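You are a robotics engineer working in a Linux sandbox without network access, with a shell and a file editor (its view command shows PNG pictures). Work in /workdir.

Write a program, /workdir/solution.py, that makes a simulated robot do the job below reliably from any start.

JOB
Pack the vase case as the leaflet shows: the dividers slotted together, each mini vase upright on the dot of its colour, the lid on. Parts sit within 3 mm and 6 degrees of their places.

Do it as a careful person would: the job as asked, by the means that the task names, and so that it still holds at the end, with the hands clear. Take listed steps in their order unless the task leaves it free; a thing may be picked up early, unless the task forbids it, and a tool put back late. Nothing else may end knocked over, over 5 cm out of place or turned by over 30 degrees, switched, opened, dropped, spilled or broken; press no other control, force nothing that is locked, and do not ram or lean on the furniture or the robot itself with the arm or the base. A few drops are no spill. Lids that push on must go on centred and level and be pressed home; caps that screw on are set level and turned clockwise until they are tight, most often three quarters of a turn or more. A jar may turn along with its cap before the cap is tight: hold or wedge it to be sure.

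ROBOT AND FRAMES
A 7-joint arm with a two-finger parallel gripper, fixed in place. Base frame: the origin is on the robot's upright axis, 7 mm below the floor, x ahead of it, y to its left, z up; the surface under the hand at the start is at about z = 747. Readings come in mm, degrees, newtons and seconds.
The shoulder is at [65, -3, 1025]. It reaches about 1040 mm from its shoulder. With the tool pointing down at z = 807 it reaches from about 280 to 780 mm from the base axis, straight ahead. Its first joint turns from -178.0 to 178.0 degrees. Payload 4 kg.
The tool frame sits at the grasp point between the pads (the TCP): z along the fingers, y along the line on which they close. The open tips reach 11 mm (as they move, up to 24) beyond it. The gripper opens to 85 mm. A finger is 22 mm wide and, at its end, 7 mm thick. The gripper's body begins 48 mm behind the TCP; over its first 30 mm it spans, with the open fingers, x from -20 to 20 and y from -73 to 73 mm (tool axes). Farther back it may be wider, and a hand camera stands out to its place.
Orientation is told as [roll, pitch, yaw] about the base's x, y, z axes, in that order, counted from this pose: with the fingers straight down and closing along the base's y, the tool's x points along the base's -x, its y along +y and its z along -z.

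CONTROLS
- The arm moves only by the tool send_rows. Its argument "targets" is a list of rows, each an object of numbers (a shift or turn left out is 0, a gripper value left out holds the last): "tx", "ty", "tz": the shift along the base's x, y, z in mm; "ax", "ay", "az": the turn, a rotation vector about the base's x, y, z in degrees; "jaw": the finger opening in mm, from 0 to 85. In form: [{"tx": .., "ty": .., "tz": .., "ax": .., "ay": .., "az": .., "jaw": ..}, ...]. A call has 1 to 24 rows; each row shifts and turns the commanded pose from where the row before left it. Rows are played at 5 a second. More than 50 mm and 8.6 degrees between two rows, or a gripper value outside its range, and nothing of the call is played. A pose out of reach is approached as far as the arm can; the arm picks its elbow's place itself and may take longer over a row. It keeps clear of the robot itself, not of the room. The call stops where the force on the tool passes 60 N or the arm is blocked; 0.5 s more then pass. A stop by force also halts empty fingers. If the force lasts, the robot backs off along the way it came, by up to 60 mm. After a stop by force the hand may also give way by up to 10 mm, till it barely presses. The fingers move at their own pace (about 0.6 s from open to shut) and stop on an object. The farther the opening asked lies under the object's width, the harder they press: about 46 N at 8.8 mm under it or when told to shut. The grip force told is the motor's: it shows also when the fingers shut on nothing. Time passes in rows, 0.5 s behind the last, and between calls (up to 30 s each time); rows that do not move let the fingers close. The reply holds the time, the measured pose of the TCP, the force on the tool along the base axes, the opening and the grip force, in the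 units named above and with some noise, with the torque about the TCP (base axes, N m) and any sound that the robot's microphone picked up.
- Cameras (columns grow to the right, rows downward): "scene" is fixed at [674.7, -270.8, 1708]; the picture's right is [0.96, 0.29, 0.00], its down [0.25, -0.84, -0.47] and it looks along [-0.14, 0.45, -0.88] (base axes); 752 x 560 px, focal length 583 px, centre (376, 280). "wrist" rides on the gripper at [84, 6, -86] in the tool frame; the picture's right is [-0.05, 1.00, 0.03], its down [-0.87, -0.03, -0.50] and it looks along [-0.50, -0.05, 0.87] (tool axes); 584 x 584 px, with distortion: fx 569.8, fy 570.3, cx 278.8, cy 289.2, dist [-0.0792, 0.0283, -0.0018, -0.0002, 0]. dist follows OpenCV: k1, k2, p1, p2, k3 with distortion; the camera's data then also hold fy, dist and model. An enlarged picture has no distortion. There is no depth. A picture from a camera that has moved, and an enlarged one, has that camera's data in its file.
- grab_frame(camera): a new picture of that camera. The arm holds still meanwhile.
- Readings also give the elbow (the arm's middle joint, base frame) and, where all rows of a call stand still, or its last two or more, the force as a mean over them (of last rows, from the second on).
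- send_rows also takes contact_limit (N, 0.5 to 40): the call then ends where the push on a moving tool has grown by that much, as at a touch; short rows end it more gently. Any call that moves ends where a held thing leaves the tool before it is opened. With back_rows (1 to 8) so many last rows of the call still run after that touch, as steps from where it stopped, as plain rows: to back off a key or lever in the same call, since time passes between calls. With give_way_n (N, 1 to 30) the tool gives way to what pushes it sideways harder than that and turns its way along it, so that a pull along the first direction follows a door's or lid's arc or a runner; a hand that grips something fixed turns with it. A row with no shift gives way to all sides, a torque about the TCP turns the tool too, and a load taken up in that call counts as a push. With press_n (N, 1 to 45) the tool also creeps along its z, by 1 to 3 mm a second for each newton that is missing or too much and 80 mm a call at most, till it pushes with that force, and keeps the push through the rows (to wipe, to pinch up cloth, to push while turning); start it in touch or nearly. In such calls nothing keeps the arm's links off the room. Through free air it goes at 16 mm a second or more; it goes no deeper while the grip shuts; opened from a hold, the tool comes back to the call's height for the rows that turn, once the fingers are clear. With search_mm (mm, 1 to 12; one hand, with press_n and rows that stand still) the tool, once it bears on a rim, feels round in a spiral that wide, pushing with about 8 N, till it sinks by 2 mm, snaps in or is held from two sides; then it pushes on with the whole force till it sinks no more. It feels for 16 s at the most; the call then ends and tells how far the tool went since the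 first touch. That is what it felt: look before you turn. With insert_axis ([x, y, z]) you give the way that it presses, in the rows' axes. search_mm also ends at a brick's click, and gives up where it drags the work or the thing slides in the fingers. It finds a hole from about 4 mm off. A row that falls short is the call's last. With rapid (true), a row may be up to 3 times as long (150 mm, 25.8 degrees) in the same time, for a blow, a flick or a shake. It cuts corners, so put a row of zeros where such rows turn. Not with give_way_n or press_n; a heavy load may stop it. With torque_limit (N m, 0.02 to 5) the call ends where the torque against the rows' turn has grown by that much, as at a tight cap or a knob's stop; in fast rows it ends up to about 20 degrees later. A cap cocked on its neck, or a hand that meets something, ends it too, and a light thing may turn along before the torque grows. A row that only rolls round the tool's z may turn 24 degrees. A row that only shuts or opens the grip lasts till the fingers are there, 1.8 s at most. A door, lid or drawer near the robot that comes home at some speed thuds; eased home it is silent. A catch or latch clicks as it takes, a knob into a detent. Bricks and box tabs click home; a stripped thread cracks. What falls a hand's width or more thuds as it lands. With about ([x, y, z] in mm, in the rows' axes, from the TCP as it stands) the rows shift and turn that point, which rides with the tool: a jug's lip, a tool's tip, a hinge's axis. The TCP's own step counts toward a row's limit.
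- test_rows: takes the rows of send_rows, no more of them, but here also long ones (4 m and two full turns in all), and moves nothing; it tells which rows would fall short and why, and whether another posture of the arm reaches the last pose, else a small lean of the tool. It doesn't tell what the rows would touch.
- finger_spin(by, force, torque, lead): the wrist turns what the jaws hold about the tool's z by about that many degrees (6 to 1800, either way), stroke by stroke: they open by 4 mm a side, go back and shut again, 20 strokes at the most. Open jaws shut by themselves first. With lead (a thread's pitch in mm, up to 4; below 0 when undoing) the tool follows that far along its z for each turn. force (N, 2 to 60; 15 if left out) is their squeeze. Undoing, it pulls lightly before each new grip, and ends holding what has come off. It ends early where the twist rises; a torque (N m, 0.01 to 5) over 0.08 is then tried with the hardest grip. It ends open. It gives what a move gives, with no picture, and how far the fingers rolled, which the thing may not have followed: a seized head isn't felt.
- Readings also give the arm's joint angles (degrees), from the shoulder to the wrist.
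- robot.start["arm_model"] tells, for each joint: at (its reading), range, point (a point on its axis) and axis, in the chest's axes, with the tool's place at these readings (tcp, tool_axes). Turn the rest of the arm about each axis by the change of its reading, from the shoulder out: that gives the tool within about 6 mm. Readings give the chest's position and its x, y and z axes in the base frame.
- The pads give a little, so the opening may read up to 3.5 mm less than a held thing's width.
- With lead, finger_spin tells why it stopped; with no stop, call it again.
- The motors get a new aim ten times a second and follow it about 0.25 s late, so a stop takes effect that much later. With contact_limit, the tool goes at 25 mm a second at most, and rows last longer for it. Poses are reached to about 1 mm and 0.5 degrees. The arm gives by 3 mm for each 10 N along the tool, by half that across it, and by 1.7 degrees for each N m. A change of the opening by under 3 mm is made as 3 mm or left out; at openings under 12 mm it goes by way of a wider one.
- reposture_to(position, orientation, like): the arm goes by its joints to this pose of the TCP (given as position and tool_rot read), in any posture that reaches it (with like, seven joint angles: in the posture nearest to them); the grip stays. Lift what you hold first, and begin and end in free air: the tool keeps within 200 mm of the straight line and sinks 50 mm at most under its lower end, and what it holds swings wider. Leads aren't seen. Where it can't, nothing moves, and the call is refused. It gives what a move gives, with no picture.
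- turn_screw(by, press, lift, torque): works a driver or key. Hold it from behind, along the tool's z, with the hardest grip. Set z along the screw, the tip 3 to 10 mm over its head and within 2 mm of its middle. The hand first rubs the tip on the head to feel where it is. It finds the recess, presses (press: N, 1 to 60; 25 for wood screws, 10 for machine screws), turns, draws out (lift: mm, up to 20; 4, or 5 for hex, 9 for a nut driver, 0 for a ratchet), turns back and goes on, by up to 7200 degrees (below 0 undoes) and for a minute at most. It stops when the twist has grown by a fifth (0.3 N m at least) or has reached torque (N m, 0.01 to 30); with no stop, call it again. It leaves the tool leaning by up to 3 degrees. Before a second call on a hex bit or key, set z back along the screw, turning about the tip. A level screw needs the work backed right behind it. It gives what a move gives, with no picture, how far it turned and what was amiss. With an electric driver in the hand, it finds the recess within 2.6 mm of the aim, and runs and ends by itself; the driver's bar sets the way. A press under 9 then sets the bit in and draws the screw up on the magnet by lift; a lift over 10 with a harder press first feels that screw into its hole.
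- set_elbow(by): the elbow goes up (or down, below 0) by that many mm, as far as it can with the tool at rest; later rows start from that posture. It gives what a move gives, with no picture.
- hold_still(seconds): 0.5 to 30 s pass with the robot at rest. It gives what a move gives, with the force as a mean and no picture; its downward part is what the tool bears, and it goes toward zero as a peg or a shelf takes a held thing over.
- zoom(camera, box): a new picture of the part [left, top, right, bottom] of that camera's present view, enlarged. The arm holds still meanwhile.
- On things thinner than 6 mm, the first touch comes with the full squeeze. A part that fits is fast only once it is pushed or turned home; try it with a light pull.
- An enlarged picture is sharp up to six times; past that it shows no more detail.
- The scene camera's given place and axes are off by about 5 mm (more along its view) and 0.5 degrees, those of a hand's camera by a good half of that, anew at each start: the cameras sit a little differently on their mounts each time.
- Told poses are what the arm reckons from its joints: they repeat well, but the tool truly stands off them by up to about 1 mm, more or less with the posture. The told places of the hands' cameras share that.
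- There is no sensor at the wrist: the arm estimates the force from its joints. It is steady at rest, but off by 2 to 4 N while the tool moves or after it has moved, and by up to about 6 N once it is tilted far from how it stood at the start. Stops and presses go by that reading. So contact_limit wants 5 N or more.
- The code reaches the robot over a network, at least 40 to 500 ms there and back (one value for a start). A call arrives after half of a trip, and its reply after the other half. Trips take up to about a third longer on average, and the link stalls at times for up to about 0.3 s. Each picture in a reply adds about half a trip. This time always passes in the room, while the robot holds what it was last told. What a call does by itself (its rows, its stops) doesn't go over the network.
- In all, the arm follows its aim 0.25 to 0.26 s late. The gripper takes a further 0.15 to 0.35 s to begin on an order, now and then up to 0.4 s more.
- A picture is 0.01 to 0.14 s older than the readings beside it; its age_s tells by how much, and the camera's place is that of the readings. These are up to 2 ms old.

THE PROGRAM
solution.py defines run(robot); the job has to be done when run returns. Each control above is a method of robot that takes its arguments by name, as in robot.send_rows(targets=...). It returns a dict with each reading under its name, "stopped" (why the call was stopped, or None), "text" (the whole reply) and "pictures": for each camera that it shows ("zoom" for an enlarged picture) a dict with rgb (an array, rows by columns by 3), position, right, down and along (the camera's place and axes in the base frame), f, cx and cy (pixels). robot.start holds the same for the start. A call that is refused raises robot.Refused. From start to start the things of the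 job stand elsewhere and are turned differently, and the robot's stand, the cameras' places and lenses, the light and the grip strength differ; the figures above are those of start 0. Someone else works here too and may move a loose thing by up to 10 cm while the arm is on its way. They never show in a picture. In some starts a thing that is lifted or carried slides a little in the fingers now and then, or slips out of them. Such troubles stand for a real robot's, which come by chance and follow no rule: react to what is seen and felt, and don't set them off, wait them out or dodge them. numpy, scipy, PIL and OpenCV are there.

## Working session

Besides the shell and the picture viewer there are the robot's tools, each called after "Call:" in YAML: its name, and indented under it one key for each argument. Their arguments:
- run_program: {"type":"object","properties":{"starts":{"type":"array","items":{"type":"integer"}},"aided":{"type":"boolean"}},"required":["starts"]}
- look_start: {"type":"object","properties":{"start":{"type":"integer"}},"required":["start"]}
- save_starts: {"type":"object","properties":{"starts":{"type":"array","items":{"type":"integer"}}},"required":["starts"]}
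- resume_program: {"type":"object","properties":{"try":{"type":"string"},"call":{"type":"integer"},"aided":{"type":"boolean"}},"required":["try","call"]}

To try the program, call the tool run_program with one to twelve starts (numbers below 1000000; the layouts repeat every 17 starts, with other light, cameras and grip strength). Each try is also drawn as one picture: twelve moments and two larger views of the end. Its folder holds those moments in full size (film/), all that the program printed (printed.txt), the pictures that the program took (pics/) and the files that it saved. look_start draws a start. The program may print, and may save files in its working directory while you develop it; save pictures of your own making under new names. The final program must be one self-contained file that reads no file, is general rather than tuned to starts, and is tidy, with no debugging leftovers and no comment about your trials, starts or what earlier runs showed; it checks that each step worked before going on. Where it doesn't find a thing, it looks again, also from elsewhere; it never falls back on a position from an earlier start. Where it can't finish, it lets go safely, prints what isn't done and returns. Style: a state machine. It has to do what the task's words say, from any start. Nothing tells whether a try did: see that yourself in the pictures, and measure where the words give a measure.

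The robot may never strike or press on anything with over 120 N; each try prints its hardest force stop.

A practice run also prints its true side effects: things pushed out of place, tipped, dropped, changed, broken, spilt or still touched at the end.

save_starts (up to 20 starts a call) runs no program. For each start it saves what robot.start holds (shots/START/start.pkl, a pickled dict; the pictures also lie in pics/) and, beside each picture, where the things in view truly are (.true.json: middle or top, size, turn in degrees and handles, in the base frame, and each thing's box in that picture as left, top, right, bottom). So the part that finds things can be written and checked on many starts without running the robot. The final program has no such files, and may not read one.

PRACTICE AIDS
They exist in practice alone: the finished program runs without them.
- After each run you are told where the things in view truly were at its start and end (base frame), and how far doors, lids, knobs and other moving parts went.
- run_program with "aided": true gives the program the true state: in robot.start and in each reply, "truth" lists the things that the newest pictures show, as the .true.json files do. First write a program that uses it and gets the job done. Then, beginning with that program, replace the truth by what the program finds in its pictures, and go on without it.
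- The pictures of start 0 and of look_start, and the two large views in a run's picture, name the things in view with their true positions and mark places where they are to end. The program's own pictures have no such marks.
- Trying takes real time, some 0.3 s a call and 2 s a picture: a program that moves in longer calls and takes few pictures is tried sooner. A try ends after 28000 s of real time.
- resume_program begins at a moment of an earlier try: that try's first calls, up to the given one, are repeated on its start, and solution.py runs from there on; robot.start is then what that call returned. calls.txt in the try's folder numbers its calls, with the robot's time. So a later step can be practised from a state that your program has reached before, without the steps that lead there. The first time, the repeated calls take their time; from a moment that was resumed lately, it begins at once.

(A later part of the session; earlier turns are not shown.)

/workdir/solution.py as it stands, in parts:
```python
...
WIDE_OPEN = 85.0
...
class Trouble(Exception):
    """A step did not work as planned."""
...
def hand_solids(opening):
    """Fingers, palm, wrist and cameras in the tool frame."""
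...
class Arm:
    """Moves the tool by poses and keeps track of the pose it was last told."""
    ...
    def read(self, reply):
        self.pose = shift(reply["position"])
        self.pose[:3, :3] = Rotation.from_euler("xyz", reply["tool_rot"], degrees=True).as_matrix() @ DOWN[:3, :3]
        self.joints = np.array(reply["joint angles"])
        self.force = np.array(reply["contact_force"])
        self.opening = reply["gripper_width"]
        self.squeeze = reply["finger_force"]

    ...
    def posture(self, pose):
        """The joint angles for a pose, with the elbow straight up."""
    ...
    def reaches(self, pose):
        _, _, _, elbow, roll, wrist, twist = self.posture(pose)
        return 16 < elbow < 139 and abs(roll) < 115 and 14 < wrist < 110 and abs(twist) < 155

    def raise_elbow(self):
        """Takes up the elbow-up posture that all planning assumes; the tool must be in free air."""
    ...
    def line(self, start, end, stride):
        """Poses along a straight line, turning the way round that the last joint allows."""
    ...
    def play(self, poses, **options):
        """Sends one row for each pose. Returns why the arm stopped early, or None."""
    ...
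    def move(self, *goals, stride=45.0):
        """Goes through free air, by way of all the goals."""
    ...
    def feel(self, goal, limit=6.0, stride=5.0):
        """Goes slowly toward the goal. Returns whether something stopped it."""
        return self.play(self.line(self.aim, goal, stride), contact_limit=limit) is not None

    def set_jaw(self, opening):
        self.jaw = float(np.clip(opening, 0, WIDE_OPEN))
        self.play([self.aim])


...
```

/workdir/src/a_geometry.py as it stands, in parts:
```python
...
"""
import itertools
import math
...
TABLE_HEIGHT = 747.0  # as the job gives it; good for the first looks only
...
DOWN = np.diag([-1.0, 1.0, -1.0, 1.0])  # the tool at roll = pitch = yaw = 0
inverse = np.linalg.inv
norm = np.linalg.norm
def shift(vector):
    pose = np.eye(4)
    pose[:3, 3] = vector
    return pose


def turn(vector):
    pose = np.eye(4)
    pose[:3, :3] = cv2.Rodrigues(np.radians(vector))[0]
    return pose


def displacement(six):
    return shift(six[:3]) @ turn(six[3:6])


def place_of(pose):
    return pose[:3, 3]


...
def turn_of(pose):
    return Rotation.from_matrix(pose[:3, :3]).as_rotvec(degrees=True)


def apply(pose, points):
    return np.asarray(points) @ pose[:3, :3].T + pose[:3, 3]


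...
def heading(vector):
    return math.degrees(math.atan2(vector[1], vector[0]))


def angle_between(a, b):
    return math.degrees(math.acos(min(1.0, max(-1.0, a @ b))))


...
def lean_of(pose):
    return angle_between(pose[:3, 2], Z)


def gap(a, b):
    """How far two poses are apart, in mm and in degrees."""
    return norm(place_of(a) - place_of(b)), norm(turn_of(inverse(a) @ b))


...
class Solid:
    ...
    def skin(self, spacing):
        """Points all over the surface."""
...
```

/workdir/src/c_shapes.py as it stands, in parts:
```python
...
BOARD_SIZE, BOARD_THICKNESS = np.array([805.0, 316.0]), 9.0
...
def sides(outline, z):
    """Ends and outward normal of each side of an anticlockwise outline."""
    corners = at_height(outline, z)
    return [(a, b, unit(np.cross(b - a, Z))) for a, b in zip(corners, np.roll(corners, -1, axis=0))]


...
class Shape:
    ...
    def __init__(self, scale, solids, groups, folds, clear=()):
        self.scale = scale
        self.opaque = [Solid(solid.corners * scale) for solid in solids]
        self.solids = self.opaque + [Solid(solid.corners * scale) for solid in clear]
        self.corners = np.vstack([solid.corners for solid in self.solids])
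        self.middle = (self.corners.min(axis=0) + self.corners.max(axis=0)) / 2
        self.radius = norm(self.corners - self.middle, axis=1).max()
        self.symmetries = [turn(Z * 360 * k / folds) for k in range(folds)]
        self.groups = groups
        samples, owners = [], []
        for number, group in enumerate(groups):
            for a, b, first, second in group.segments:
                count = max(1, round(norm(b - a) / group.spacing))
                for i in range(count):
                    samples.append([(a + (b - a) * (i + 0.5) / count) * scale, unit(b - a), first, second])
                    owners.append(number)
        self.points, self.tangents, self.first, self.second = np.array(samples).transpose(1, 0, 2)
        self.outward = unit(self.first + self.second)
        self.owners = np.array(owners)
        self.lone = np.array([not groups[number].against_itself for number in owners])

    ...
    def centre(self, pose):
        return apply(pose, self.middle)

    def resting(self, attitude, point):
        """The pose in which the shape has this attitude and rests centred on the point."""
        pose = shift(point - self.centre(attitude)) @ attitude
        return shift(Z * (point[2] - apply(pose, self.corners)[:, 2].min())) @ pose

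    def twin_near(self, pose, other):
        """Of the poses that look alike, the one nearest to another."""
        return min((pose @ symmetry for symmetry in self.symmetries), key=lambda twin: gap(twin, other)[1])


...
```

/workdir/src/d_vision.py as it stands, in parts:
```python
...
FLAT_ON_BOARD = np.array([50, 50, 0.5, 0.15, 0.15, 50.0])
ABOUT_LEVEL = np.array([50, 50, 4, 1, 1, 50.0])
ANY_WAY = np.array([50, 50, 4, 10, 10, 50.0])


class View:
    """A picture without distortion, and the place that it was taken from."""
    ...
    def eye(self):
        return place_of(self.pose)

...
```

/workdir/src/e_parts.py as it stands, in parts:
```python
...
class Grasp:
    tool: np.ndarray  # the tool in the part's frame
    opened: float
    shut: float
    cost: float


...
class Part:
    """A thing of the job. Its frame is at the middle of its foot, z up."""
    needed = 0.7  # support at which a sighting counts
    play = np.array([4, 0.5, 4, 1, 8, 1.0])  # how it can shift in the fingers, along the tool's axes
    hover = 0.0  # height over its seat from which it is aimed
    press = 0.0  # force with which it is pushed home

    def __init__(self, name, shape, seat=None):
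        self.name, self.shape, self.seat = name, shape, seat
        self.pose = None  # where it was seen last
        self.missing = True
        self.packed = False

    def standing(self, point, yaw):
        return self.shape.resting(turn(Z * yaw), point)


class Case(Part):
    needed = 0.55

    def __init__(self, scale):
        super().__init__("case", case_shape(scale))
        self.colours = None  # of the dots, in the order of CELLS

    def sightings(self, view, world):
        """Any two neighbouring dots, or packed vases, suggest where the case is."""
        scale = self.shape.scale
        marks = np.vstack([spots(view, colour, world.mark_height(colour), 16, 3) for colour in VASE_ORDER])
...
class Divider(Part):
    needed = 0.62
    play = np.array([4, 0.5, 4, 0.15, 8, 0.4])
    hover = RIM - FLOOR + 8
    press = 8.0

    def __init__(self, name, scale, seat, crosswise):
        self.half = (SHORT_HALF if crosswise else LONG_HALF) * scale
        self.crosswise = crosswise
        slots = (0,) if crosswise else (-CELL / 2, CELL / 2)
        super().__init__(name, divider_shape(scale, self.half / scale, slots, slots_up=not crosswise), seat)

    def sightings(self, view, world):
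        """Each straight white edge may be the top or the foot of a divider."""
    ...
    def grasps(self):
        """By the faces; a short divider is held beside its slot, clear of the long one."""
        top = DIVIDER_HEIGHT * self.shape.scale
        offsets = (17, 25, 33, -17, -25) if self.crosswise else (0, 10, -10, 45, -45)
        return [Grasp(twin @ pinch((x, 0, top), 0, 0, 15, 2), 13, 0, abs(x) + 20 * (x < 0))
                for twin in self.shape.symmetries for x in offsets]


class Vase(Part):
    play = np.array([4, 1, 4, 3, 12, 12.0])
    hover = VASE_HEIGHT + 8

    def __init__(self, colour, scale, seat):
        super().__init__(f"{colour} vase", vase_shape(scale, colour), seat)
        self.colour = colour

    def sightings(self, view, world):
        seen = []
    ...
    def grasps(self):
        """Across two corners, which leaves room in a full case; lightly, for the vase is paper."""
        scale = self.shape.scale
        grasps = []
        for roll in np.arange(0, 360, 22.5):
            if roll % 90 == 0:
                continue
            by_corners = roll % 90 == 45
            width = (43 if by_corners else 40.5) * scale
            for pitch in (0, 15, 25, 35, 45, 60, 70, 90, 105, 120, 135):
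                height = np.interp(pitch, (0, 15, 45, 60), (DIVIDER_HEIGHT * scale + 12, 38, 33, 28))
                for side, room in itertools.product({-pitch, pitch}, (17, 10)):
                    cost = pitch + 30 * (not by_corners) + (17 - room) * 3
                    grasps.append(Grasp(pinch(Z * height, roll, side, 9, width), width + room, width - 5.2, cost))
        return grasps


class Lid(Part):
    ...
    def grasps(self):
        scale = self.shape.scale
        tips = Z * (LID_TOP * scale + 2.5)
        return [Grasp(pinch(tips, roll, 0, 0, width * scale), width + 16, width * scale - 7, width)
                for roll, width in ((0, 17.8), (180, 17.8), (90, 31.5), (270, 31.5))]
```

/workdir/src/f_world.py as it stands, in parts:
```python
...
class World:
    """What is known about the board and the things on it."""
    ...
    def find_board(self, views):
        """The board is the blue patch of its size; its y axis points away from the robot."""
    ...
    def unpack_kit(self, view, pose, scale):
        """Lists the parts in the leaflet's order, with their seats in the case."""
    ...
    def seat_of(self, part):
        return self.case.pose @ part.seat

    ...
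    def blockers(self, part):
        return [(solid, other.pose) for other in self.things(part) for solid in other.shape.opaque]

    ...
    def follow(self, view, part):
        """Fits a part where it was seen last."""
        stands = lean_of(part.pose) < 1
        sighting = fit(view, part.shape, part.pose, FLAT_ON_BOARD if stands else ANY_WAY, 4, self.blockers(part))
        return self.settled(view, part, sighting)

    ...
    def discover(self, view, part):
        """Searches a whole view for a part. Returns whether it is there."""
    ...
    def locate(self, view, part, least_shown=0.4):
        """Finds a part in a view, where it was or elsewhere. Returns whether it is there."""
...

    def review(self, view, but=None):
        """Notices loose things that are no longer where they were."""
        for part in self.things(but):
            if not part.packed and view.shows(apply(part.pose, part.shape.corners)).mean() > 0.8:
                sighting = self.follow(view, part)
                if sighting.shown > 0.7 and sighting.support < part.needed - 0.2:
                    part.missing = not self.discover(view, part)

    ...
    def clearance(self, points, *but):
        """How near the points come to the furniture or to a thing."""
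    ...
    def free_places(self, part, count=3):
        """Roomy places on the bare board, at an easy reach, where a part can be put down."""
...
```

```bash
cd /workdir && cat > src/g_plan.py <<'E'
# ---------------------------------------------------------------- planning

STANDOFF = 50.0  # length of the straight approach to a part
TRAVEL_HEIGHT = 78.0  # of the lowest point of hand and load, over the board


@functools.lru_cache(maxsize=None)
def hand_points(opening):
    spacings = [3, 6, 10] * 2 + [16] * 5
    return np.vstack([solid.skin(spacing) for solid, spacing in zip(hand_solids(opening), spacings)])


@dataclass
class Plan:
    grasp: Grasp
    goal: np.ndarray  # where the part is to go
    final: bool  # whether that is its seat, or a place at which to take it anew


class Planner:
    """Chooses grasps, viewpoints and routes that the arm reaches without touching anything."""

    def __init__(self, arm, world):
        self.arm, self.world = arm, world

    def room(self, pose, opening, *but):
        return self.world.clearance(apply(pose, hand_points(round(opening))), *but)

    def strain(self, pose, way_out, opening, part):
        """What it costs to work at a pose; infinite where the arm cannot."""
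        if not all(self.arm.reaches(shift(way) @ pose) for way in (0 * Z, way_out, way_out + 50 * Z)):
            return math.inf
        room = min(self.room(shift(share * way_out) @ pose, opening, part) for share in (0, 0.3, 1))
        if room < 0.8:
            return math.inf
        twist = abs(self.arm.posture(pose)[6])
        lean = angle_between(pose[:3, 2], -Z)
        return 60 / min(room, 8) + 0.05 * twist + max(twist - 120, 0) + 0.02 * lean ** 2

    def choose(self, part):
        """The best way to take a part to its seat or, failing that, nearer to it."""
        holds = []
        for grasp in part.grasps():
            tool = part.pose @ grasp.tool
            holds.append((grasp.cost + self.strain(tool, -STANDOFF * tool[:3, 2], grasp.opened, part), grasp))
        holds = sorted((hold for hold in holds if hold[0] < math.inf), key=lambda hold: hold[0])
        seats = [self.world.seat_of(part) @ twin for twin in part.shape.symmetries]
        for goals in [seats, *part.stopovers(self.world.free_places(part))]:
            best, least = None, math.inf
            for (cost, grasp), goal in itertools.product(holds, goals):
                if cost < least:
                    tool = goal @ grasp.tool
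                    cost += self.strain(tool, -STANDOFF * tool[:3, 2], grasp.loose, part)
                    if cost < least:
                        best, least = Plan(grasp, goal, goals is seats), cost
            if best:
                return best
        raise Trouble(f"the {part.name} cannot be gripped where it is")

    def viewpoint(self, mount, target, distance, side, slant):
        """The tool pose nearest to one that shows the target from that side and slant."""
        bearing = heading(target - self.arm.shoulder)
        changes = itertools.product((0, 60, 120), range(-160, 181, 20), range(-70, 31, 10))
        for farther, around, over in sorted(changes, key=lambda c: 0.4 * c[0] + 0.3 * abs(c[1]) + abs(c[2])):
            pose = (shift(target) @ turn(Z * (bearing + side + around)) @ turn(Y * (slant + over)) @ turn(Z * 90)
                    @ DOWN @ shift(-Z * (distance + farther)) @ inverse(mount))
            if self.arm.reaches(pose) and self.room(pose, WIDE_OPEN) > 30:
                return pose
        raise Trouble("there is no viewpoint in reach")

    def route(self, goal, points):
        """Corners of a way up, across and down that keeps the points of hand and load clear."""
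        start = self.arm.aim
        for height in self.world.level + TRAVEL_HEIGHT + np.arange(0, 250, 25):
            up, over = (shift(Z * max(height - apply(pose, points)[:, 2].min(), 0)) @ pose for pose in (start, goal))
            if all(self.world.clearance(apply(pose, points)) > 12 for pose in self.arm.line(up, over, 30)):
                return [up, up, over, over, goal]
        raise Trouble("there is no free way")


E
cat > src/h_packer.py <<'E'
# ----------------------------------------------------------- state machine

MAX_TRIES = 7  # for each part, and for the survey
CALIBRATION_VIEWS = ((230, -110, 25), (330, -50, 40), (215, 0, 0), (225, 50, 38), (260, 110, 15))


class State(Enum):
    SURVEY = auto()
    CALIBRATE = auto()
    CHOOSE = auto()
    FIND = auto()
    GRASP = auto()
    CARRY = auto()
    SEAT = auto()
    RELEASE = auto()
    CHECK = auto()
    RECOVER = auto()
    GIVE_UP = auto()
    DONE = auto()


class Packer:
    """Each state is a method of its name that returns the next state, or raises Trouble."""

    def __init__(self, robot):
        self.robot = robot
        self.arm = Arm(robot)
        self.world = World(TABLE_HEIGHT + BOARD_THICKNESS)
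        self.planner = Planner(self.arm, self.world)
        self.mount = inverse(self.arm.pose) @ View(robot.start["pictures"]["wrist"]).told
        self.correction = np.eye(4)
        self.overview = []
        self.part, self.plan = None, None
        self.in_hand = None  # the held part in the tool frame
        self.failures = collections.Counter()

    def run(self):
        state = State.SURVEY
        while state is not State.DONE:
            try:
                state = getattr(self, state.name.lower())()
            except (Trouble, self.robot.Refused) as trouble:
                print(f"{state.name}: {trouble}")
                self.failures[self.part] += 1
                state = State.RECOVER if self.failures[self.part] < MAX_TRIES else State.GIVE_UP

    # Moving and looking

    def travel(self, goal):
        points = hand_points(round(self.arm.jaw))
        if self.world.held:
            points = np.vstack([points, apply(self.in_hand, self.part.shape.skin)])
        nearby = max(gap(self.arm.aim, goal)) < 12
        self.arm.move(*([goal] if nearby else self.planner.route(goal, points)), stride=25 if self.world.held else 45)

    def look(self):
        view = View(self.robot.grab_frame(camera="wrist")["pictures"]["wrist"], self.correction)
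        self.arm.pose = view.told @ inverse(self.mount)
        view.hand = [(solid, self.arm.pose) for solid in hand_solids(self.arm.opening)[:6]]
        if self.world.held:
            self.watch_load(view)
        return view

    def look_at(self, target, distance, side=0, slant=25):
        self.travel(self.planner.viewpoint(self.mount, target, distance, side, slant))
        return self.look()

    def watch_load(self, view):
        """Measures how the part sits in the fingers."""
        part, tool = self.part, self.arm.pose
        sighting = fit(view, part.shape, tool @ self.in_hand, part.play, 5, axes=tool)
        if sighting.support > part.needed - 0.15:
            self.in_hand = inverse(tool) @ sighting.pose
        part.pose = tool @ self.in_hand
        view.hand += [(solid, part.pose) for solid in part.shape.opaque]

    def sweep(self, side=0):
        """Overlapping views of the whole board and its surroundings."""
        for share in (-0.8, 0, 0.8):
            yield self.look_at(apply(self.world.board, X * share * self.world.board_half[0]), 500, side, 10)

    def search(self, part):
        """Looks for a part where it was, around there, and then everywhere, from changing sides."""
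        for side in (0, 70, -70):
            nearby = [] if part.pose is None else [place_of(part.pose) * [1, 1, 0] + Z * self.world.level]
            for view in itertools.chain((self.look_at(spot, 400, side, 20) for spot in nearby), self.sweep(side)):
                self.world.review(view, but=part)
                if self.world.locate(view, part):
                    return
        part.missing = True
        raise Trouble(f"the {part.name} is not to be seen")

    def inspect(self, part):
        """Takes a close look at a part, after searching for it if need be."""
        for side in (0, 60):
            if part.missing:
                self.search(part)
            view = self.look_at(part.shape.centre(part.pose), 230 + part.shape.radius, side)
            self.world.review(view, but=part)
            if self.world.locate(view, part):
                return view
            part.missing = True
        raise Trouble(f"the {part.name} is not clear to see")

    # States

    def survey(self):
        """Finds the board in the scene camera, and the case on the board."""
        if not self.world.find_board([View(self.robot.grab_frame(camera="scene")["pictures"]["scene"])]):
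            raise Trouble("the board is not to be seen")
        self.overview = list(self.sweep())
        if not any(self.world.discover(view, self.world.case) for view in self.overview):
            raise Trouble("the case is not to be seen")
        return State.CALIBRATE

    def calibrate(self):
        """Views the case from all round, to learn its size and height and how the camera sits."""
        world, shots = self.world, []
        for wish in CALIBRATION_VIEWS:
            view = self.look_at(place_of(world.case.pose), *wish)
            for rough in world.case.sightings(view, world)[:1]:
                sighting = fit(view, world.case.shape, rough.pose, UNSURE, 3)
                if sighting.support > world.case.needed:
                    shots.append((view, sighting))
        if len(shots) < 4:
            raise Trouble("the case is not clear to see")
        correction, pose, scale, error = calibrate(shots, world.case)
        if error > 0.8:
            raise Trouble("the views of the case do not agree")
        self.correction = correction
        for view in [*self.overview, shots[0][0]]:
            view.pose = view.told @ correction
        world.unpack_kit(shots[0][0], pose, scale)
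        world.find_board(self.overview)
        for part in world.parts:
            any(world.discover(view, part) for view in self.overview)
        return State.CHOOSE

    def choose(self):
        self.part = next((part for part in self.world.parts if not part.packed), None)
        return State.FIND if self.part else State.DONE

    def find(self):
        self.inspect(self.part)
        self.arm.raise_elbow()
        return State.GRASP

    def grasp(self):
        arm, world, part = self.arm, self.world, self.part
        self.plan = self.planner.choose(part)
        grasp, planned = self.plan.grasp, part.pose
        arm.jaw = grasp.opened
        self.travel(part.pose @ grasp.tool @ shift(-Z * STANDOFF))
        view = self.look()
        if not world.locate(view, part, least_shown=0.25) or max(gap(part.pose, planned)) > 8:
            raise Trouble(f"the {part.name} is no longer where it was")
        tool = part.pose @ grasp.tool
        arm.move(tool @ shift(-Z * 30))
        if arm.feel(tool, stride=3) and gap(arm.pose, tool)[0] > 2:
            raise Trouble(f"the fingers met something on their way to the {part.name}")
        arm.set_jaw(grasp.shut)
        if not grasp.holds(arm.opening):
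            raise Trouble(f"the fingers missed the {part.name}")
        world.held, self.in_hand = part, inverse(grasp.tool)
        arm.move(shift(Z * 20) @ arm.aim, stride=5)
        return State.CARRY

    def goal(self):
        """The tool pose that puts the held part where it is to go."""
        if self.plan.final:
            self.plan.goal = self.part.shape.twin_near(self.world.seat_of(self.part), self.plan.goal)
        return self.plan.goal @ inverse(self.in_hand)

    def carry(self):
        """Brings the part over its goal, and looks until part and case are in line."""
        for _ in range(4):
            aimed = self.goal()
            self.travel(shift(Z * self.part.hover) @ aimed)
            view = self.look()
            if self.plan.final and not self.world.locate(view, self.world.case, least_shown=0.15):
                raise Trouble("the case is no longer where it was")
            if max(gap(aimed, self.goal())) < 3:
                return State.SEAT
        raise Trouble(f"the {self.part.name} does not come to rest over its place")

    def seat(self):
        """Lowers the part; where it lands on an edge, rubs it lightly until it drops in."""
        arm, part, goal = self.arm, self.part, self.goal()
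        arm.move(shift(Z * (part.hover - 4)) @ goal, stride=5)
        for width in (0, 1.0, 1.8, 2.6):
            if width:
                self.rub(goal, width)
            arm.feel(shift(-Z) @ goal, stride=1.5)
            if arm.pose[2, 3] - goal[2, 3] < 3:
                if part.press:
                    arm.feel(shift(-Z * 12) @ goal, limit=part.press, stride=0.7)
                return State.RELEASE
        raise Trouble(f"the {part.name} does not go down")

    def rub(self, goal, width):
        touching = shift(Z * (self.arm.pose[2, 3] - goal[2, 3] - 1.2)) @ self.plan.goal
        self.arm.play([touching @ displacement(width * step) @ inverse(self.in_hand) for step in self.part.rubbing()])

    def release(self):
        arm, part = self.arm, self.part
        part.pose, self.world.held = arm.pose @ self.in_hand, None
        arm.play([shift(Z * (arm.pose[2, 3] - arm.aim[2, 3] - 0.3)) @ arm.aim])
        arm.set_jaw(self.plan.grasp.loose)
        arm.move(arm.aim @ shift(-Z * STANDOFF), stride=8)
        return State.CHECK if self.plan.final else State.FIND

    def check(self):
        world, part = self.world, self.part
        part.packed = True
        view = self.inspect(world.case)
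        part.packed = world.sits_right(view, part)
        if not part.packed:
            raise Trouble(f"the {part.name} does not sit right")
        return State.CHOOSE

    def recover(self):
        """Backs off, with the part if it is still in the fingers."""
        arm, world = self.arm, self.world
        arm.set_jaw(arm.jaw)
        if world.held and not self.plan.grasp.holds(arm.opening):
            self.part.pose, self.part.missing, world.held = arm.pose @ self.in_hand, True, None
        if self.plan and not world.held:
            arm.set_jaw(max(arm.jaw, self.plan.grasp.loose))
        arm.move(shift(Z * 30) @ arm.aim, stride=8)
        if world.held:
            return State.CARRY
        return State.CHOOSE if world.parts else State.SURVEY

    def give_up(self):
        print("Not done:", ", ".join(part.name for part in self.world.parts if not part.packed) or "everything")
        return State.DONE


def run(robot):
    Packer(robot).run()
E
python - <<'E'
import re
def sub(f,a,b,n=1):
    s=open(f).read(); assert a in s,(f,a); open(f,'w').write(s.replace(a,b,n))
sub('src/a_geometry.py','import itertools','import collections\nimport functools\nimport itertools')
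sub('src/c_shapes.py',"        self.middle = (self.corners.min","        self.skin = np.vstack([solid.skin(12) for solid in self.solids])\n        self.middle = (self.corners.min")
sub('src/d_vision.py',"ANY_WAY = np.array([50, 50, 4, 10, 10, 50.0])","ANY_WAY = np.array([50, 50, 4, 10, 10, 50.0])\nUNSURE = np.array([50, 50, 50, 3, 3, 50.0])")
f='src/e_parts.py'
sub(f,'''    opened: float
    shut: float
    cost: float
''','''    width: float  # of the part between the pads
    opened: float  # the jaw on the way to the part
    shut: float
    cost: float

    @property
    def loose(self):
        return self.width + 6

    def holds(self, opening):
        return self.shut + 0.7 < opening < self.width + 4
''')
sub(f,'''        return self.shape.resting(turn(Z * yaw), point)
''','''        return self.shape.resting(turn(Z * yaw), point)

    def stopovers(self, places):
        """Poses in which it may be put down to be taken anew, the better kind first."""
        return [[self.standing(place, yaw) for place in places for yaw in range(0, 360, 30)]]

    def rubbing(self):
        """Small shifts and turns that cover all ways in which it may be off its seat."""
        time = np.linspace(0, 2 * math.pi, 48)
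        steps = np.zeros((len(time), 6))
        steps[:, [0, 1, 5]] = np.sin(time[:, None] * [2, 5, 3]) * self.slack
        return steps
''')
sub(f,"    press = 0.0  # force","    slack = (1, 1, 1)  # how far to rub it along x and y and about z\n    press = 0.0  # force")
sub(f,"    press = 8.0","    slack = (0.5, 1, 0.8)\n    press = 8.0")
sub(f,"play = np.array([4, 0.5, 4, 0.15, 8, 0.4])","play = np.array([3, 0.5, 0.5, 0.1, 0.3, 0.4])")
sub(f,"15, 2), 13, 0,","15, 2), 2, 13, 0,")
sub(f,"side, 9, width), width + room","side, 9, width), width, width + room")
sub(f,"width * scale), width + 16,","width * scale), width * scale, width + 16,")
f='src/f_world.py'
sub(f,'''        stands = lean_of(part.pose) < 1
        sighting = fit(view, part.shape, part.pose, FLAT_ON_BOARD if stands else ANY_WAY, 4, self.blockers(part))
''','''        sighting = fit(view, part.shape, part.pose, part.freedom, 4, self.blockers(part))
''')
sub(f,'''    def review(self''','''    def sits_right(self, view, part):
        """Whether the view shows a part in its seat."""
        sighting = fit(view, part.shape, part.pose, ABOUT_LEVEL, 3, self.blockers(part))
        part.pose = sighting.pose
        distance, angle = gap(part.shape.twin_near(self.seat_of(part), part.pose), part.pose)
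        return sighting.support > part.needed - 0.2 and distance < 2.6 and angle < 5

    def review(self''')
sub('src/e_parts.py',"    play = np.array([4, 0.5, 4, 1, 8, 1.0])","    freedom = FLAT_ON_BOARD\n    play = np.array([4, 0.5, 4, 1, 8, 1.0])")
sub('src/e_parts.py',"    play = np.array([4, 1, 4, 3, 12, 12.0])","    freedom = ANY_WAY\n    play = np.array([4, 1, 4, 3, 12, 12.0])")
E
cat > dev/debug.py <<'E'


# ================= dev only =================
import pickle, time, traceback, sys, io
np.set_printoptions(suppress=True, precision=2, linewidth=200)
LOG = open("log.txt", "w")
def log(*a):
    print(*a, file=LOG); LOG.flush()
class Spy:
    def __init__(s, robot):
        s.robot, s.start, s.Refused, s.calls, s.truth, s.npic = robot, robot.start, robot.Refused, [], None, 0
    def __getattr__(s, name):
        def call(**k):
            try: r = getattr(s.robot, name)(**k)
            except s.Refused as e:
                s.calls.append((name, k, str(e))); log("   REFUSED", name, e); raise
            if r.get("pictures"): s.npic += 1; s.truth = r.get("truth")
            q = dict(r); q["pictures"] = {c: {a: b for a, b in p.items() if a != "rgb"} for c, p in (r.get("pictures") or {}).items()}
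            s.calls.append((name, k, q))
            if name in ("grab_frame", "zoom"): log(f"   #{len(s.calls)} pic {s.npic}")
            else: log(f"   #{len(s.calls)} {name} n={len(k.get('targets', []))} lim={k.get('contact_limit')} t={r.get('t')} p={r.get('position')} r={r.get('tool_rot')} F={r.get('contact_force')} w={r.get('gripper_width')} {r.get('finger_force')}N", r["stopped"] or "", r.get("heard") or "")
            return r
        return call
def truth_of(spy, part):
    T = spy.truth or {}
    key = {"case": "vase case", "lid": "lid"}.get(part.name, " ".join(part.name.split()[-2:-1]))
    ts = [t for k, tt in T.items() for t in tt if key in k and "board" not in k and (part.name != "case" or k == "vase case")]
    return min(ts, key=lambda t: norm(part.shape.centre(part.pose) - t["centre"])) if ts and part.pose is not None else None
def versus(spy, part):
    t = truth_of(spy, part)
    if not t: return ""
    n = 360 / len(part.shape.symmetries)
    return f"ERR {part.shape.centre(part.pose) - t['centre']} yaw {(heading(part.pose[:, 0]) - t['yaw'] + n / 2) % n - n / 2:.1f} lean {lean_of(part.pose):.1f}/{t['tilt']}"
_fit, _cal = fit, calibrate
def fit(view, shape, guess, *a, **k):
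    s = _fit(view, shape, guess, *a, **k); who = sys._getframe(1).f_code.co_name
    if who not in ("<genexpr>", "recognise", "<listcomp>"):
        d = inverse(guess) @ s.pose
        log(f"      fit {who} {shape.groups[0].paint} sup {s.support:.2f} shown {s.shown:.2f} n {len(s.match.points)} d {place_of(d)} {turn_of(d)}")
    return s
def calibrate(*a):
    r = _cal(*a); log("CAL", place_of(r[0]), turn_of(r[0]), place_of(r[1]), round(lean_of(r[1]), 2), r[2:]); return r
def run(robot):
    spy = Spy(robot); P = Packer(spy); t0 = time.process_time(); globals()["PACKER"] = P
    def wrapstate(name):
        f = getattr(P, name)
        def g():
            log(f"{name.upper()} {P.part.name if P.part else ''} cpu {time.process_time() - t0:.0f}")
            try: return f()
            except Trouble as e:
                log("  TROUBLE", e); print(f"#{len(spy.calls)}", end=" "); raise
            finally:
                if name in ("find", "carry", "check") and P.part.pose is not None: log("  =", P.part.name, place_of(P.part.pose), versus(spy, P.part))
                if name in ("calibrate", "carry", "check") and P.world.case.pose is not None: log("  = case", place_of(P.world.case.pose), versus(spy, P.world.case))
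                if name == "grasp" and P.plan: log("  plan", place_of(P.plan.grasp.tool), f"pitch {angle_between(P.plan.grasp.tool[:3, 2], -Z):.0f}", P.plan.grasp.width, P.plan.final)
                if name == "carry" and P.world.held: d = P.in_hand @ P.plan.grasp.tool; log("  in hand", place_of(d), turn_of(d))
                if name == "seat": d = inverse(P.plan.goal) @ P.arm.pose @ P.in_hand; log("  seated", place_of(d), turn_of(d))
                if name == "check": d = inverse(P.part.shape.twin_near(P.world.seat_of(P.part), P.part.pose)) @ P.part.pose; log("  sits", place_of(d), turn_of(d))
        setattr(P, name, g)
    for st in State:
        if st is not State.DONE: wrapstate(st.name.lower())
    try: P.run()
    except Exception: log(traceback.format_exc()); print(traceback.format_exc()[-400:])
    finally:
        st = dict(robot.start); st["pictures"] = {c: {a: b for a, b in p.items() if a != "rgb"} for c, p in st["pictures"].items()}
        pickle.dump((st, spy.calls), open("calls.pkl", "wb"))
E
cat > dev/build.sh <<'E'
#!/bin/bash
# dev/build.sh [final]
cd /workdir; cat src/*.py > solution.py; [ "$1" = final ] || cat dev/debug.py >> solution.py; python -c "import ast;ast.parse(open('solution.py').read())"
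E
cat > dev/ed.py <<'E'
def sub(f,a,b,n=1):
    import glob; f=glob.glob(f'/workdir/src/{f}_*.py')[0] if len(f)==1 else f
    s=open(f).read(); assert a in s,(f,a); open(f,'w').write(s.replace(a,b,n))
def cut(f,a,b,new):
    import glob; f=glob.glob(f'/workdir/src/{f}_*.py')[0] if len(f)==1 else f
    s=open(f).read(); i=s.index(a); j=s.index(b,i+1) if b else len(s); open(f,'w').write(s[:i]+new+s[j:])
E
chmod +x dev/build.sh; dev/build.sh; df -h /workdir | tail -1
```

```text
/dev/vda        252G  1.8G   80G   3% /
```

Call:
run_program:
  starts: [0]
  aided: true

```text
start 0: the program ran to its end; ended at 31 s after 17 calls; force stops 0; side effects: none; picture: runs/007_start0/film.png
truly, at the start (base frame, mm): vase case middle [475.0, 169.0, 772.0], turned -155.0 degrees; long divider middle [606.0, 319.0, 770.0], turned 131.0 degrees; short divider middle [444.0, 452.0, 770.0], turned 117.0 degrees; short divider middle [495.0, 483.0, 770.0], turned 146.0 degrees; red mini vase middle [715.0, 19.0, 783.0], turned -30.0 degrees; orange mini vase middle [775.0, 183.0, 783.0], turned -117.0 degrees; yellow mini vase middle [601.0, -50.0, 783.0], turned 179.0 degrees; green mini vase middle [612.0, 54.0, 783.0], turned -64.0 degrees; blue mini vase middle [822.0, 112.0, 783.0], turned 175.0 degrees; purple mini vase middle [604.0, 125.0, 783.0], turned -69.0 degrees; clear case lid middle [287.0, 450.0, 787.0], turned 124.0 degrees; blue project board middle [545.0, 268.0, 756.0], turned -51.0 degrees
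truly, at the end (base frame, mm): vase case middle [475.0, 169.0, 772.0], turned -155.0 degrees; long divider middle [606.0, 319.0, 770.0], turned 131.0 degrees; short divider middle [444.0, 452.0, 770.0], turned 117.0 degrees; short divider middle [495.0, 483.0, 770.0], turned 146.0 degrees; red mini vase middle [715.0, 19.0, 783.0], turned -30.0 degrees; orange mini vase middle [775.0, 183.0, 783.0], turned -117.0 degrees; yellow mini vase middle [601.0, -50.0, 783.0], turned 179.0 degrees; green mini vase middle [612.0, 54.0, 783.0], turned -64.0 degrees; blue mini vase middle [822.0, 112.0, 783.0], turned 175.0 degrees; purple mini vase middle [604.0, 125.0, 783.0], turned -69.0 degrees; clear case lid middle [287.0, 450.0, 787.0], turned 124.0 degrees; blue project board middle [545.0, 268.0, 756.0], turned -51.0 degrees; vase case leaflet middle [787.0, 478.0, 880.0], turned -37.0 degrees
                                           ~~~~~~^^^^^^^^^^^^^^^^^^^
  File "solution.py", line 1451, in versus
    t = truth_of(spy, part)
  File "solution.py", line 1448, in truth_of
    ts = [t for k, tt in T.items() for t in tt if key in k and "board" not in k and (part.name != "case" or k == "vase case")]
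                         ^^^^^^^
AttributeError: 'list' object has no attribute 'items'
```

```bash
cd /workdir && python - <<'E'
import pickle
st,c=pickle.load(open('runs/007_start0/calls.pkl','rb'))
print(c[-1][2]['truth'][0]); print(c[-2][2].keys(), len(c[-2][2].get('truth',[])))
from dev.ed import *
sub('dev/debug.py','''    T = spy.truth or {}
''','''    T = collections.defaultdict(list)
    for t in spy.truth or []: T[t["name"]].append(t)
''')
E
cat runs/007_start0/log.txt | cut -c1-170 | head -30; ls runs/007_start0 runs/007_start0/pics; dev/build.sh
```

```text
{'name': 'vase case', 'centre': [475.0, 169.0, 772.0], 'size': [171.0, 121.0, 33.0], 'yaw': -155.0, 'tilt': 0, 'foot_top_z': [756.0, 789.0]}
dict_keys(['stopped', 'text', 't', 'position', 'tool_rot', 'contact_force', 'mean force', 'torque', 'gripper_width', 'finger_force', 'joint angles', 'elbow', "joints allow a turn about the tool's z of", 'chest position', 'chest axes', 'truth', 'pictures']) 13
SURVEY  cpu 0
   #1 pic 1
   #2 send_rows n=19 lim=None t=4.8 p=[361.1, 564.5, 1139.8] r=[2.9, 19.7, -115.2] F=[0.5, 1.3, 0.3] w=85.2 0.1N  
   #3 pic 2
   #4 send_rows n=12 lim=None t=8.2 p=[579.5, 300.1, 1139.8] r=[3.0, 19.5, -146.9] F=[0.6, 0.1, -1.5] w=85.2 0.1N  
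   #5 pic 3
   #6 send_rows n=11 lim=None t=11.4 p=[720.8, 30.6, 1140.2] r=[3.4, 29.9, -174.0] F=[2.2, 1.1, -1.6] w=85.2 0.2N  
   #7 pic 4
CALIBRATE  cpu 1
   #8 send_rows n=17 lim=None t=16.0 p=[474.3, 146.3, 872.9] r=[2.0, 4.8, 95.1] F=[1.8, 2.4, -0.3] w=85.2 0.1N  
   #9 pic 5
      fit calibrate dot sup 1.00 shown 0.92 n 336 d [-0.01 -0.04  0.14] [0.03 0.3  0.08]
   #10 send_rows n=12 lim=None t=19.6 p=[575.3, 112.1, 940.0] r=[1.3, -10.4, 154.9] F=[1.8, 1.8, -1.2] w=85.2 0.0N  
   #11 pic 6
      fit calibrate dot sup 0.92 shown 1.00 n 345 d [ 0.02 -0.04  0.07] [-0.01  0.01  0.01]
   #12 send_rows n=11 lim=None t=23.2 p=[442.6, 166.9, 855.2] r=[3.5, 29.8, -174.7] F=[1.0, 0.1, -1.3] w=85.2 0.0N  
   #13 pic 7
      fit calibrate dot sup 0.93 shown 0.90 n 380 d [ 0.   -0.    0.01] [-0.06  0.05  0.  ]
   #14 send_rows n=14 lim=None t=27.2 p=[486.4, 209.5, 861.4] r=[1.5, -8.0, -104.9] F=[2.0, 0.9, -1.3] w=85.2 0.1N  
   #15 pic 8
      fit calibrate dot sup 0.92 shown 0.97 n 344 d [0.03 0.04 0.08] [ 0.03 -0.06  0.01]
   #16 send_rows n=13 lim=None t=31.0 p=[468.5, 175.6, 904.1] r=[2.7, 14.8, -44.9] F=[-0.3, 1.8, -1.0] w=85.2 0.1N  
   #17 pic 9
      fit calibrate dot sup 0.95 shown 0.97 n 421 d [-0.    0.01  0.03] [ 0.05  0.   -0.  ]
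CAL [ 1.76 -0.26  1.55] [ 0.06 -0.16  0.08] [474.33 168.21 756.65] 0.04 (np.float64(0.9956047369500591), 0.1518526810878019)
      fit follow white sup 1.00 shown 1.00 n 190 d [-0.04  0.01  0.01] [0.02 0.   0.  ]
      fit settled white sup 1.00 shown 1.00 n 190 d [-0.   -0.    0.01] [ 0.02  0.   -0.  ]
      fit follow white sup 0.95 shown 1.00 n 130 d [-0.03  0.02  0.01] [0.04 0.   0.  ]
      fit settled white sup 0.95 shown 1.00 n 130 d [ 0.01 -0.02  0.01] [ 0.04  0.   -0.  ]
      fit follow white sup 1.00 shown 0.41 n 53 d [ 0.56 -0.09 -0.  ] [ 0.    0.   -0.01]
runs/007_start0:
calls.pkl
calls.txt
film
film.png
log.txt
pics
printed.txt
solution.py

runs/007_start0/pics:
000_scene.json
000_scene.png
000_wrist.json
000_wrist.png
001_scene.json
001_scene.png
003_wrist.json
003_wrist.png
006_wrist.json
006_wrist.png
008_wrist.json
008_wrist.png
011_wrist.json
011_wrist.png
013_wrist.json
013_wrist.png
016_wrist.json
016_wrist.png
018_wrist.json
018_wrist.png
021_wrist.json
021_wrist.png
```

Call:
run_program:
  starts: [0]
  aided: true

```text
start 0: the program ran to its end; ended at 393 s after 214 calls; force stops 0; side effects: none; picture: runs/008_start0/film.png
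truly, at the start (base frame, mm): vase case middle [475.0, 169.0, 772.0], turned -155.0 degrees; long divider middle [606.0, 319.0, 770.0], turned 131.0 degrees; short divider middle [444.0, 452.0, 770.0], turned 117.0 degrees; short divider middle [495.0, 483.0, 770.0], turned 146.0 degrees; red mini vase middle [715.0, 19.0, 783.0], turned -30.0 degrees; orange mini vase middle [775.0, 183.0, 783.0], turned -117.0 degrees; yellow mini vase middle [601.0, -50.0, 783.0], turned 179.0 degrees; green mini vase middle [612.0, 54.0, 783.0], turned -64.0 degrees; blue mini vase middle [822.0, 112.0, 783.0], turned 175.0 degrees; purple mini vase middle [604.0, 125.0, 783.0], turned -69.0 degrees; clear case lid middle [287.0, 450.0, 787.0], turned 124.0 degrees; blue project board middle [545.0, 268.0, 756.0], turned -51.0 degrees
truly, at the end (base frame, mm): vase case middle [474.0, 169.0, 772.0], turned -156.0 degrees; long divider middle [474.0, 169.0, 776.0], turned -156.0 degrees; short divider middle [496.0, 179.0, 776.0], turned -65.0 degrees; short divider middle [451.0, 159.0, 776.0], turned 114.0 degrees; red mini vase middle [530.0, 169.0, 789.0], turned 25.0 degrees; orange mini vase middle [487.0, 145.0, 789.0], turned -155.0 degrees; yellow mini vase middle [440.0, 125.0, 789.0], turned -156.0 degrees; green mini vase middle [612.0, 54.0, 783.0], turned -64.0 degrees; blue mini vase middle [822.0, 112.0, 783.0], turned 175.0 degrees; purple mini vase middle [419.0, 173.0, 789.0], turned 24.0 degrees; clear case lid middle [287.0, 450.0, 787.0], turned 124.0 degrees; blue project board middle [545.0, 268.0, 756.0], turned -51.0 degrees
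#178 CHECK: the purple vase does not sit right
#184 GRASP: the purple vase cannot be gripped where it is
#190 GRASP: the purple vase cannot be gripped where it is
#196 GRASP: the purple vase cannot be gripped where it is
#202 GRASP: the purple vase cannot be gripped where it is
#208 GRASP: the purple vase cannot be gripped where it is
#214 GRASP: the purple vase cannot be gripped where it is
Not done: purple vase, blue vase, green vase, lid
```

```bash
cd /workdir && sed -n '/^GRASP long/,/^CHOOSE/p' runs/008_start0/log.txt | grep -v "fit settled" | cut -c1-190; grep -E "^  (=|plan|in hand|seated|sits|TROUBLE)|sits_right|watch_load" runs/008_start0/log.txt | sed -n 12,85p | cut -c1-150
```

```text
GRASP long divider cpu 10
   #21 send_rows n=15 lim=None t=50.8 p=[605.5, 318.9, 845.0] r=[-0.1, 0.0, 131.0] F=[-0.9, 1.5, -0.7] w=12.4 0.0N  
   #22 pic 11
      fit follow white sup 1.00 shown 0.98 n 175 d [-0.01  0.07  0.02] [-0.04  0.    0.05]
   #23 send_rows n=1 lim=None t=52.0 p=[606.1, 319.4, 825.5] r=[-0.1, 0.0, 131.1] F=[-0.3, 2.2, 1.4] w=12.4 0.1N  
   #24 send_rows n=11 lim=6.0 t=54.9 p=[605.5, 318.9, 794.6] r=[0.0, 0.0, 131.1] F=[2.1, 1.7, -0.9] w=12.4 0.0N  
   #25 send_rows n=1 lim=None t=56.2 p=[605.6, 318.9, 794.9] r=[-0.1, 0.0, 131.1] F=[2.2, 1.9, -0.7] w=2.0 39.3N  
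   #26 send_rows n=4 lim=None t=57.7 p=[605.3, 319.0, 815.6] r=[0.0, 0.0, 131.1] F=[1.7, 0.1, -1.2] w=2.0 39.4N  
  plan [ 0.    0.   37.92] pitch 0 2 True
CARRY long divider cpu 10
   #27 send_rows n=17 lim=None t=61.8 p=[474.1, 167.8, 835.6] r=[0.0, 0.0, -155.5] F=[2.8, 1.3, -0.4] w=2.0 39.2N  
   #28 pic 12
      fit watch_load white sup 0.74 shown 0.51 n 89 d [ 0.41 -0.02 -0.01] [ 0.    0.   -0.05]
      fit follow dot sup 0.96 shown 0.64 n 252 d [-0.08  0.11  0.  ] [-0.01  0.01 -0.02]
  = long divider [473.73 167.39 798.41] ERR [-0.24 -0.57  1.7 ] yaw 0.4 lean 0.2/0
  = case [474.22 168.28 756.69] ERR [-0.78 -0.72  0.93] yaw -0.5 lean 0.0/0
  in hand [0.41 0.03 0.01] [ 0.   -0.    0.05]
SEAT long divider cpu 10
   #29 send_rows n=1 lim=None t=63.0 p=[474.2, 167.6, 831.4] r=[0.0, -0.1, -155.6] F=[1.6, 2.1, -1.7] w=2.0 39.8N  
   #30 send_rows n=22 lim=6.0 t=68.4 p=[474.3, 167.8, 800.6] r=[0.0, 0.0, -155.5] F=[1.3, 2.1, -0.9] w=2.0 38.7N stopped in row 22: the force on the tool changed by as much as was asked; the
   #31 send_rows n=19 lim=8.0 t=70.3 p=[474.7, 167.9, 800.6] r=[0.0, 0.0, -155.5] F=[1.0, 1.6, -1.0] w=2.0 39.0N stopped in row 6: the force on the tool changed by as much as was asked; the 
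  seated [ 0.68 -0.57  1.  ] [ 0.01 -0.01 -0.02]
RELEASE long divider cpu 10
   #32 send_rows n=1 lim=None t=71.2 p=[474.7, 167.9, 800.6] r=[0.0, 0.0, -155.5] F=[1.0, 1.6, -1.1] w=2.0 38.8N  
   #33 send_rows n=1 lim=None t=72.6 p=[474.7, 167.9, 800.6] r=[0.0, 0.0, -155.5] F=[1.0, 1.6, -1.2] w=8.0 0.1N  
   #34 send_rows n=7 lim=None t=74.7 p=[473.9, 168.1, 849.8] r=[0.0, 0.0, -155.5] F=[1.4, 1.6, 0.1] w=8.0 0.0N  
CHECK long divider cpu 10
   #35 send_rows n=8 lim=None t=77.0 p=[535.6, 191.6, 984.8] r=[2.2, 4.9, -155.3] F=[1.2, 2.4, -1.3] w=8.0 0.0N  
   #36 pic 13
      fit follow purple sup 0.99 shown 1.00 n 157 d [-0.67 -2.98  3.85] [-4.64  1.86 -0.05]
      fit follow dot sup 1.00 shown 0.75 n 303 d [-0.1  -0.16  0.21] [ 0.   -0.01 -0.07]
      fit sits_right white sup 0.95 shown 0.92 n 186 d [0.29 0.55 0.21] [0.67 0.06 0.07]
  = long divider [475.09 168.47 763.1 ] ERR [1.17 0.32 1.4 ] yaw 0.4 lean 0.7/0
  = case [474.2  168.09 756.9 ] ERR [0.2  0.09 1.14] yaw 0.4 lean 0.0/0
  sits [ 0.97 -0.02  1.22] [0.68 0.04 0.05]
CHOOSE long divider cpu 11
  sits [ 0.97 -0.02  1.22] [0.68 0.04 0.05]
  = first short divider [494.96 482.59 756.75] ERR [-0.04 -0.41  1.04] yaw -0.1 lean 0.0/0
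  plan [-25.     0.    37.92] pitch 0 2 True
      fit watch_load white sup 1.00 shown 0.66 n 84 d [ 0.41 -0.1  -0.03] [ 0.01  0.   -0.03]
  = first short divider [450.58 157.97 797.93] ERR [-0.35 -0.    1.23] yaw 0.4 lean 0.3/0
  = case [474.19 168.41 756.73] ERR [0.19 0.41 0.97] yaw 0.4 lean 0.0/0
  in hand [0.41 0.09 0.03] [ 0.01 -0.    0.03]
  seated [-0.12  0.8   1.55] [-0.19 -0.   -0.04]
      fit sits_right white sup 0.86 shown 0.64 n 87 d [-0.33 -0.22 -0.35] [-0.12  0.02 -0.08]
  = first short divider [452.07 158.73 763.03] ERR [ 0.14 -0.25  1.32] yaw 0.2 lean 0.3/0
  = case [474.42 168.33 756.86] ERR [ 0.42 -0.67  1.1 ] yaw 0.3 lean 0.0/0
  sits [-0.45  0.59  1.19] [-0.31  0.02 -0.12]
  = second short divider [444.46 451.39 756.74] ERR [ 0.45 -0.61  1.04] yaw -0.3 lean 0.0/0
  plan [25.    0.   37.92] pitch 0 2 True
      fit watch_load white sup 1.00 shown 0.66 n 84 d [-0.44  0.06 -0.02] [-0.01 -0.   -0.02]
  = second short divider [496.54 178.53 798.03] ERR [-0.41  0.5   1.33] yaw 0.2 lean 0.2/0
  = case [473.91 168.76 756.61] ERR [-0.09 -0.24  0.85] yaw 0.3 lean 0.0/0
  in hand [0.44 0.06 0.02] [ 0.01 -0.    0.02]
  seated [-0.92 -0.56  0.88] [-0.22  0.   -0.17]
      fit sits_right white sup 0.87 shown 0.90 n 123 d [ 1.07  1.66 -0.81] [ 0.27 -0.02  0.49]
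  = second short divider [496.09 178.13 761.92] ERR [ 0.1  -0.87  0.22] yaw -0.4 lean 0.0/0
  = case [474.45 168.18 756.88] ERR [ 0.45 -0.82  1.11] yaw 0.3 lean 0.0/0
  sits [0.16 1.09 0.06] [ 0.05 -0.02  0.32]
  = yellow vase [601.05 -50.86 756.66] ERR [ 0.05 -0.86  0.46] yaw -0.1 lean 0.0/0
  plan [ 0.    0.   53.85] pitch 0 42.84031997268118 True
      fit watch_load yellow sup 0.77 shown 0.81 n 142 d [-0.98  0.71 -2.8 ] [-0.28  0.19  0.3 ]
  = yellow vase [436.94 124.8  821.32] ERR [-1.97 -0.03 -0.88] yaw 0.5 lean 0.4/0
  = case [474.21 168.13 756.73] ERR [ 0.21 -0.87  0.97] yaw 0.4 lean 0.0/0
  in hand [-1.25 -0.13  2.8 ] [-0.33  0.06 -0.3 ]
  seated [-0.44  0.3  -1.25] [-0.28  0.19  0.09]
      fit sits_right yellow sup 0.93 shown 0.82 n 122 d [-0.45 -1.12  0.12] [ 0.19 -0.16 -0.22]
  = yellow vase [439.01 123.87 760.69] ERR [-1.01 -1.09 -1.51] yaw 0.2 lean 0.1/0
  = case [474.57 168.24 756.84] ERR [ 0.56 -0.77  1.08] yaw 0.4 lean 0.0/0
  sits [-0.89 -0.83 -1.12] [-0.09  0.03 -0.13]
  = orange vase [775.04 182.69 756.8 ] ERR [ 0.03 -0.31  0.6 ] yaw 0.4 lean 0.0/0
  plan [-2.43  2.43 50.8 ] pitch 15 42.84031997268118 False
      fit watch_load orange sup 0.91 shown 0.80 n 133 d [-0.16 -0.24 -3.33] [-0.83 -0.12 -0.72]
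      fit watch_load orange sup 0.91 shown 0.80 n 137 d [-0.17  0.18 -0.83] [-0.22 -0.1  -0.47]
  = orange vase [428.74 323.89 817.85] ERR [-1.27 -1.07 -3.35] yaw -1.3 lean 0.1/1
  = case [474.57 168.24 756.84] ERR [ 0.56 -0.77  1.08] yaw 0.4 lean 0.0/0
  in hand [-2.04 -0.32  3.83] [-0.87  0.9   1.  ]
  seated [-0.21  0.29 -2.69] [-0.08 -0.06  0.16]
  = orange vase [430.26 325.3  756.72] ERR [ 0.26 -0.7   0.52] yaw 0.5 lean 0.0/0
  plan [ 0.    0.   53.85] pitch 0 42.84031997268118 True
      fit watch_load orange sup 0.76 shown 0.81 n 141 d [-1.4   1.1  -2.84] [ 0.    0.58 -0.02]
      fit watch_load orange sup 0.79 shown 0.81 n 141 d [-0.13  0.19 -0.42] [-0.12 -0.18 -0.1 ]
  = orange vase [483.93 145.92 824.04] ERR [-2.12 -0.03 -1.16] yaw -0.5 lean 0.1/1
  = case [474.32 168.15 756.78] ERR [ 0.32 -0.85  1.02] yaw 0.4 lean 0.0/0
  in hand [-1.82 -0.18  3.27] [-0.37 -0.19  0.12]
  seated [ 0.39  0.07 -1.89] [-0.04  0.19  0.09]
      fit sits_right orange sup 0.97 shown 0.83 n 122 d [-0.14 -1.37  0.49] [ 0.12 -0.17  0.59]
  = orange vase [485.47 144.57 760.48] ERR [-1.51 -0.47 -1.72] yaw 0.1 lean 0.1/0
  = case [474.42 168.34 756.9 ] ERR [ 0.41 -0.67  1.14] yaw 0.4 lean 0.0/0
  sits [ 0.25 -1.3  -1.4 ] [0.08 0.02 0.68]
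  = red vase [714.66  18.52 756.73] ERR [-0.34 -0.49  0.53] yaw -0.1 lean 0.0/0
  plan [ 0.    0.   53.85] pitch 0 42.84031997268118 True
      fit watch_load red sup 0.74 shown 0.81 n 142 d [-1.23  0.97 -3.46] [-0.16  0.37 -0.18]
      fit watch_load red sup 0.76 shown 0.82 n 143 d [-0.24  0.41 -0.54] [-0.   -0.12 -0.21]
  = red vase [529.69 165.84 823.78] ERR [-1.38 -2.16 -1.42] yaw 0.1 lean 0.2/0
  = case [474.44 168.73 756.76] ERR [ 0.44 -0.27  1.  ] yaw 0.4 lean 0.0/0
  in hand [-1.95 -0.22  4.01] [-0.3  -0.07  0.39]
  seated [ 0.16  0.59 -1.88] [ 0.19 -0.09 -0.03]
      fit sits_right red sup 0.93 shown 0.84 n 121 d [ 1.49 -0.81  1.1 ] [-0.11  0.07  0.45]
  = red vase [529.85 167.63 761.08] ERR [-0.11 -1.37 -1.12] yaw -0.2 lean 0.1/0
  = case [474.68 168.14 756.87] ERR [ 0.68 -0.86  1.11] yaw 0.4 lean 0.0/0
  sits [ 1.65 -0.22 -0.79] [ 0.08 -0.02  0.42]
  = purple vase [604.17 124.77 756.7 ] ERR [ 0.17 -0.23  0.5 ] yaw 0.2 lean 0.0/0
  plan [ 0.    0.   53.85] pitch 0 42.84031997268118 True
      fit watch_load purple sup 0.70 shown 0.81 n 142 d [-0.97  0.96 -2.98] [ 0.04  0.36 -0.14]
      fit watch_load purple sup 0.70 shown 0.81 n 142 d [-0.11  0.22 -0.39] [-0.09 -0.16  0.11]
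  = purple vase [418.11 169.75 823.44] ERR [-0.82 -2.28 -1.76] yaw 0.3 lean 0.2/1
  = case [474.12 168.35 756.75] ERR [ 0.12 -0.65  0.99] yaw 0.3 lean 0.0/0
  in hand [-1.5  -0.23  3.37] [-0.18 -0.1   0.04]
  seated [ 0.26  0.32 -2.05] [ 0.09 -0.22 -0.04]
```

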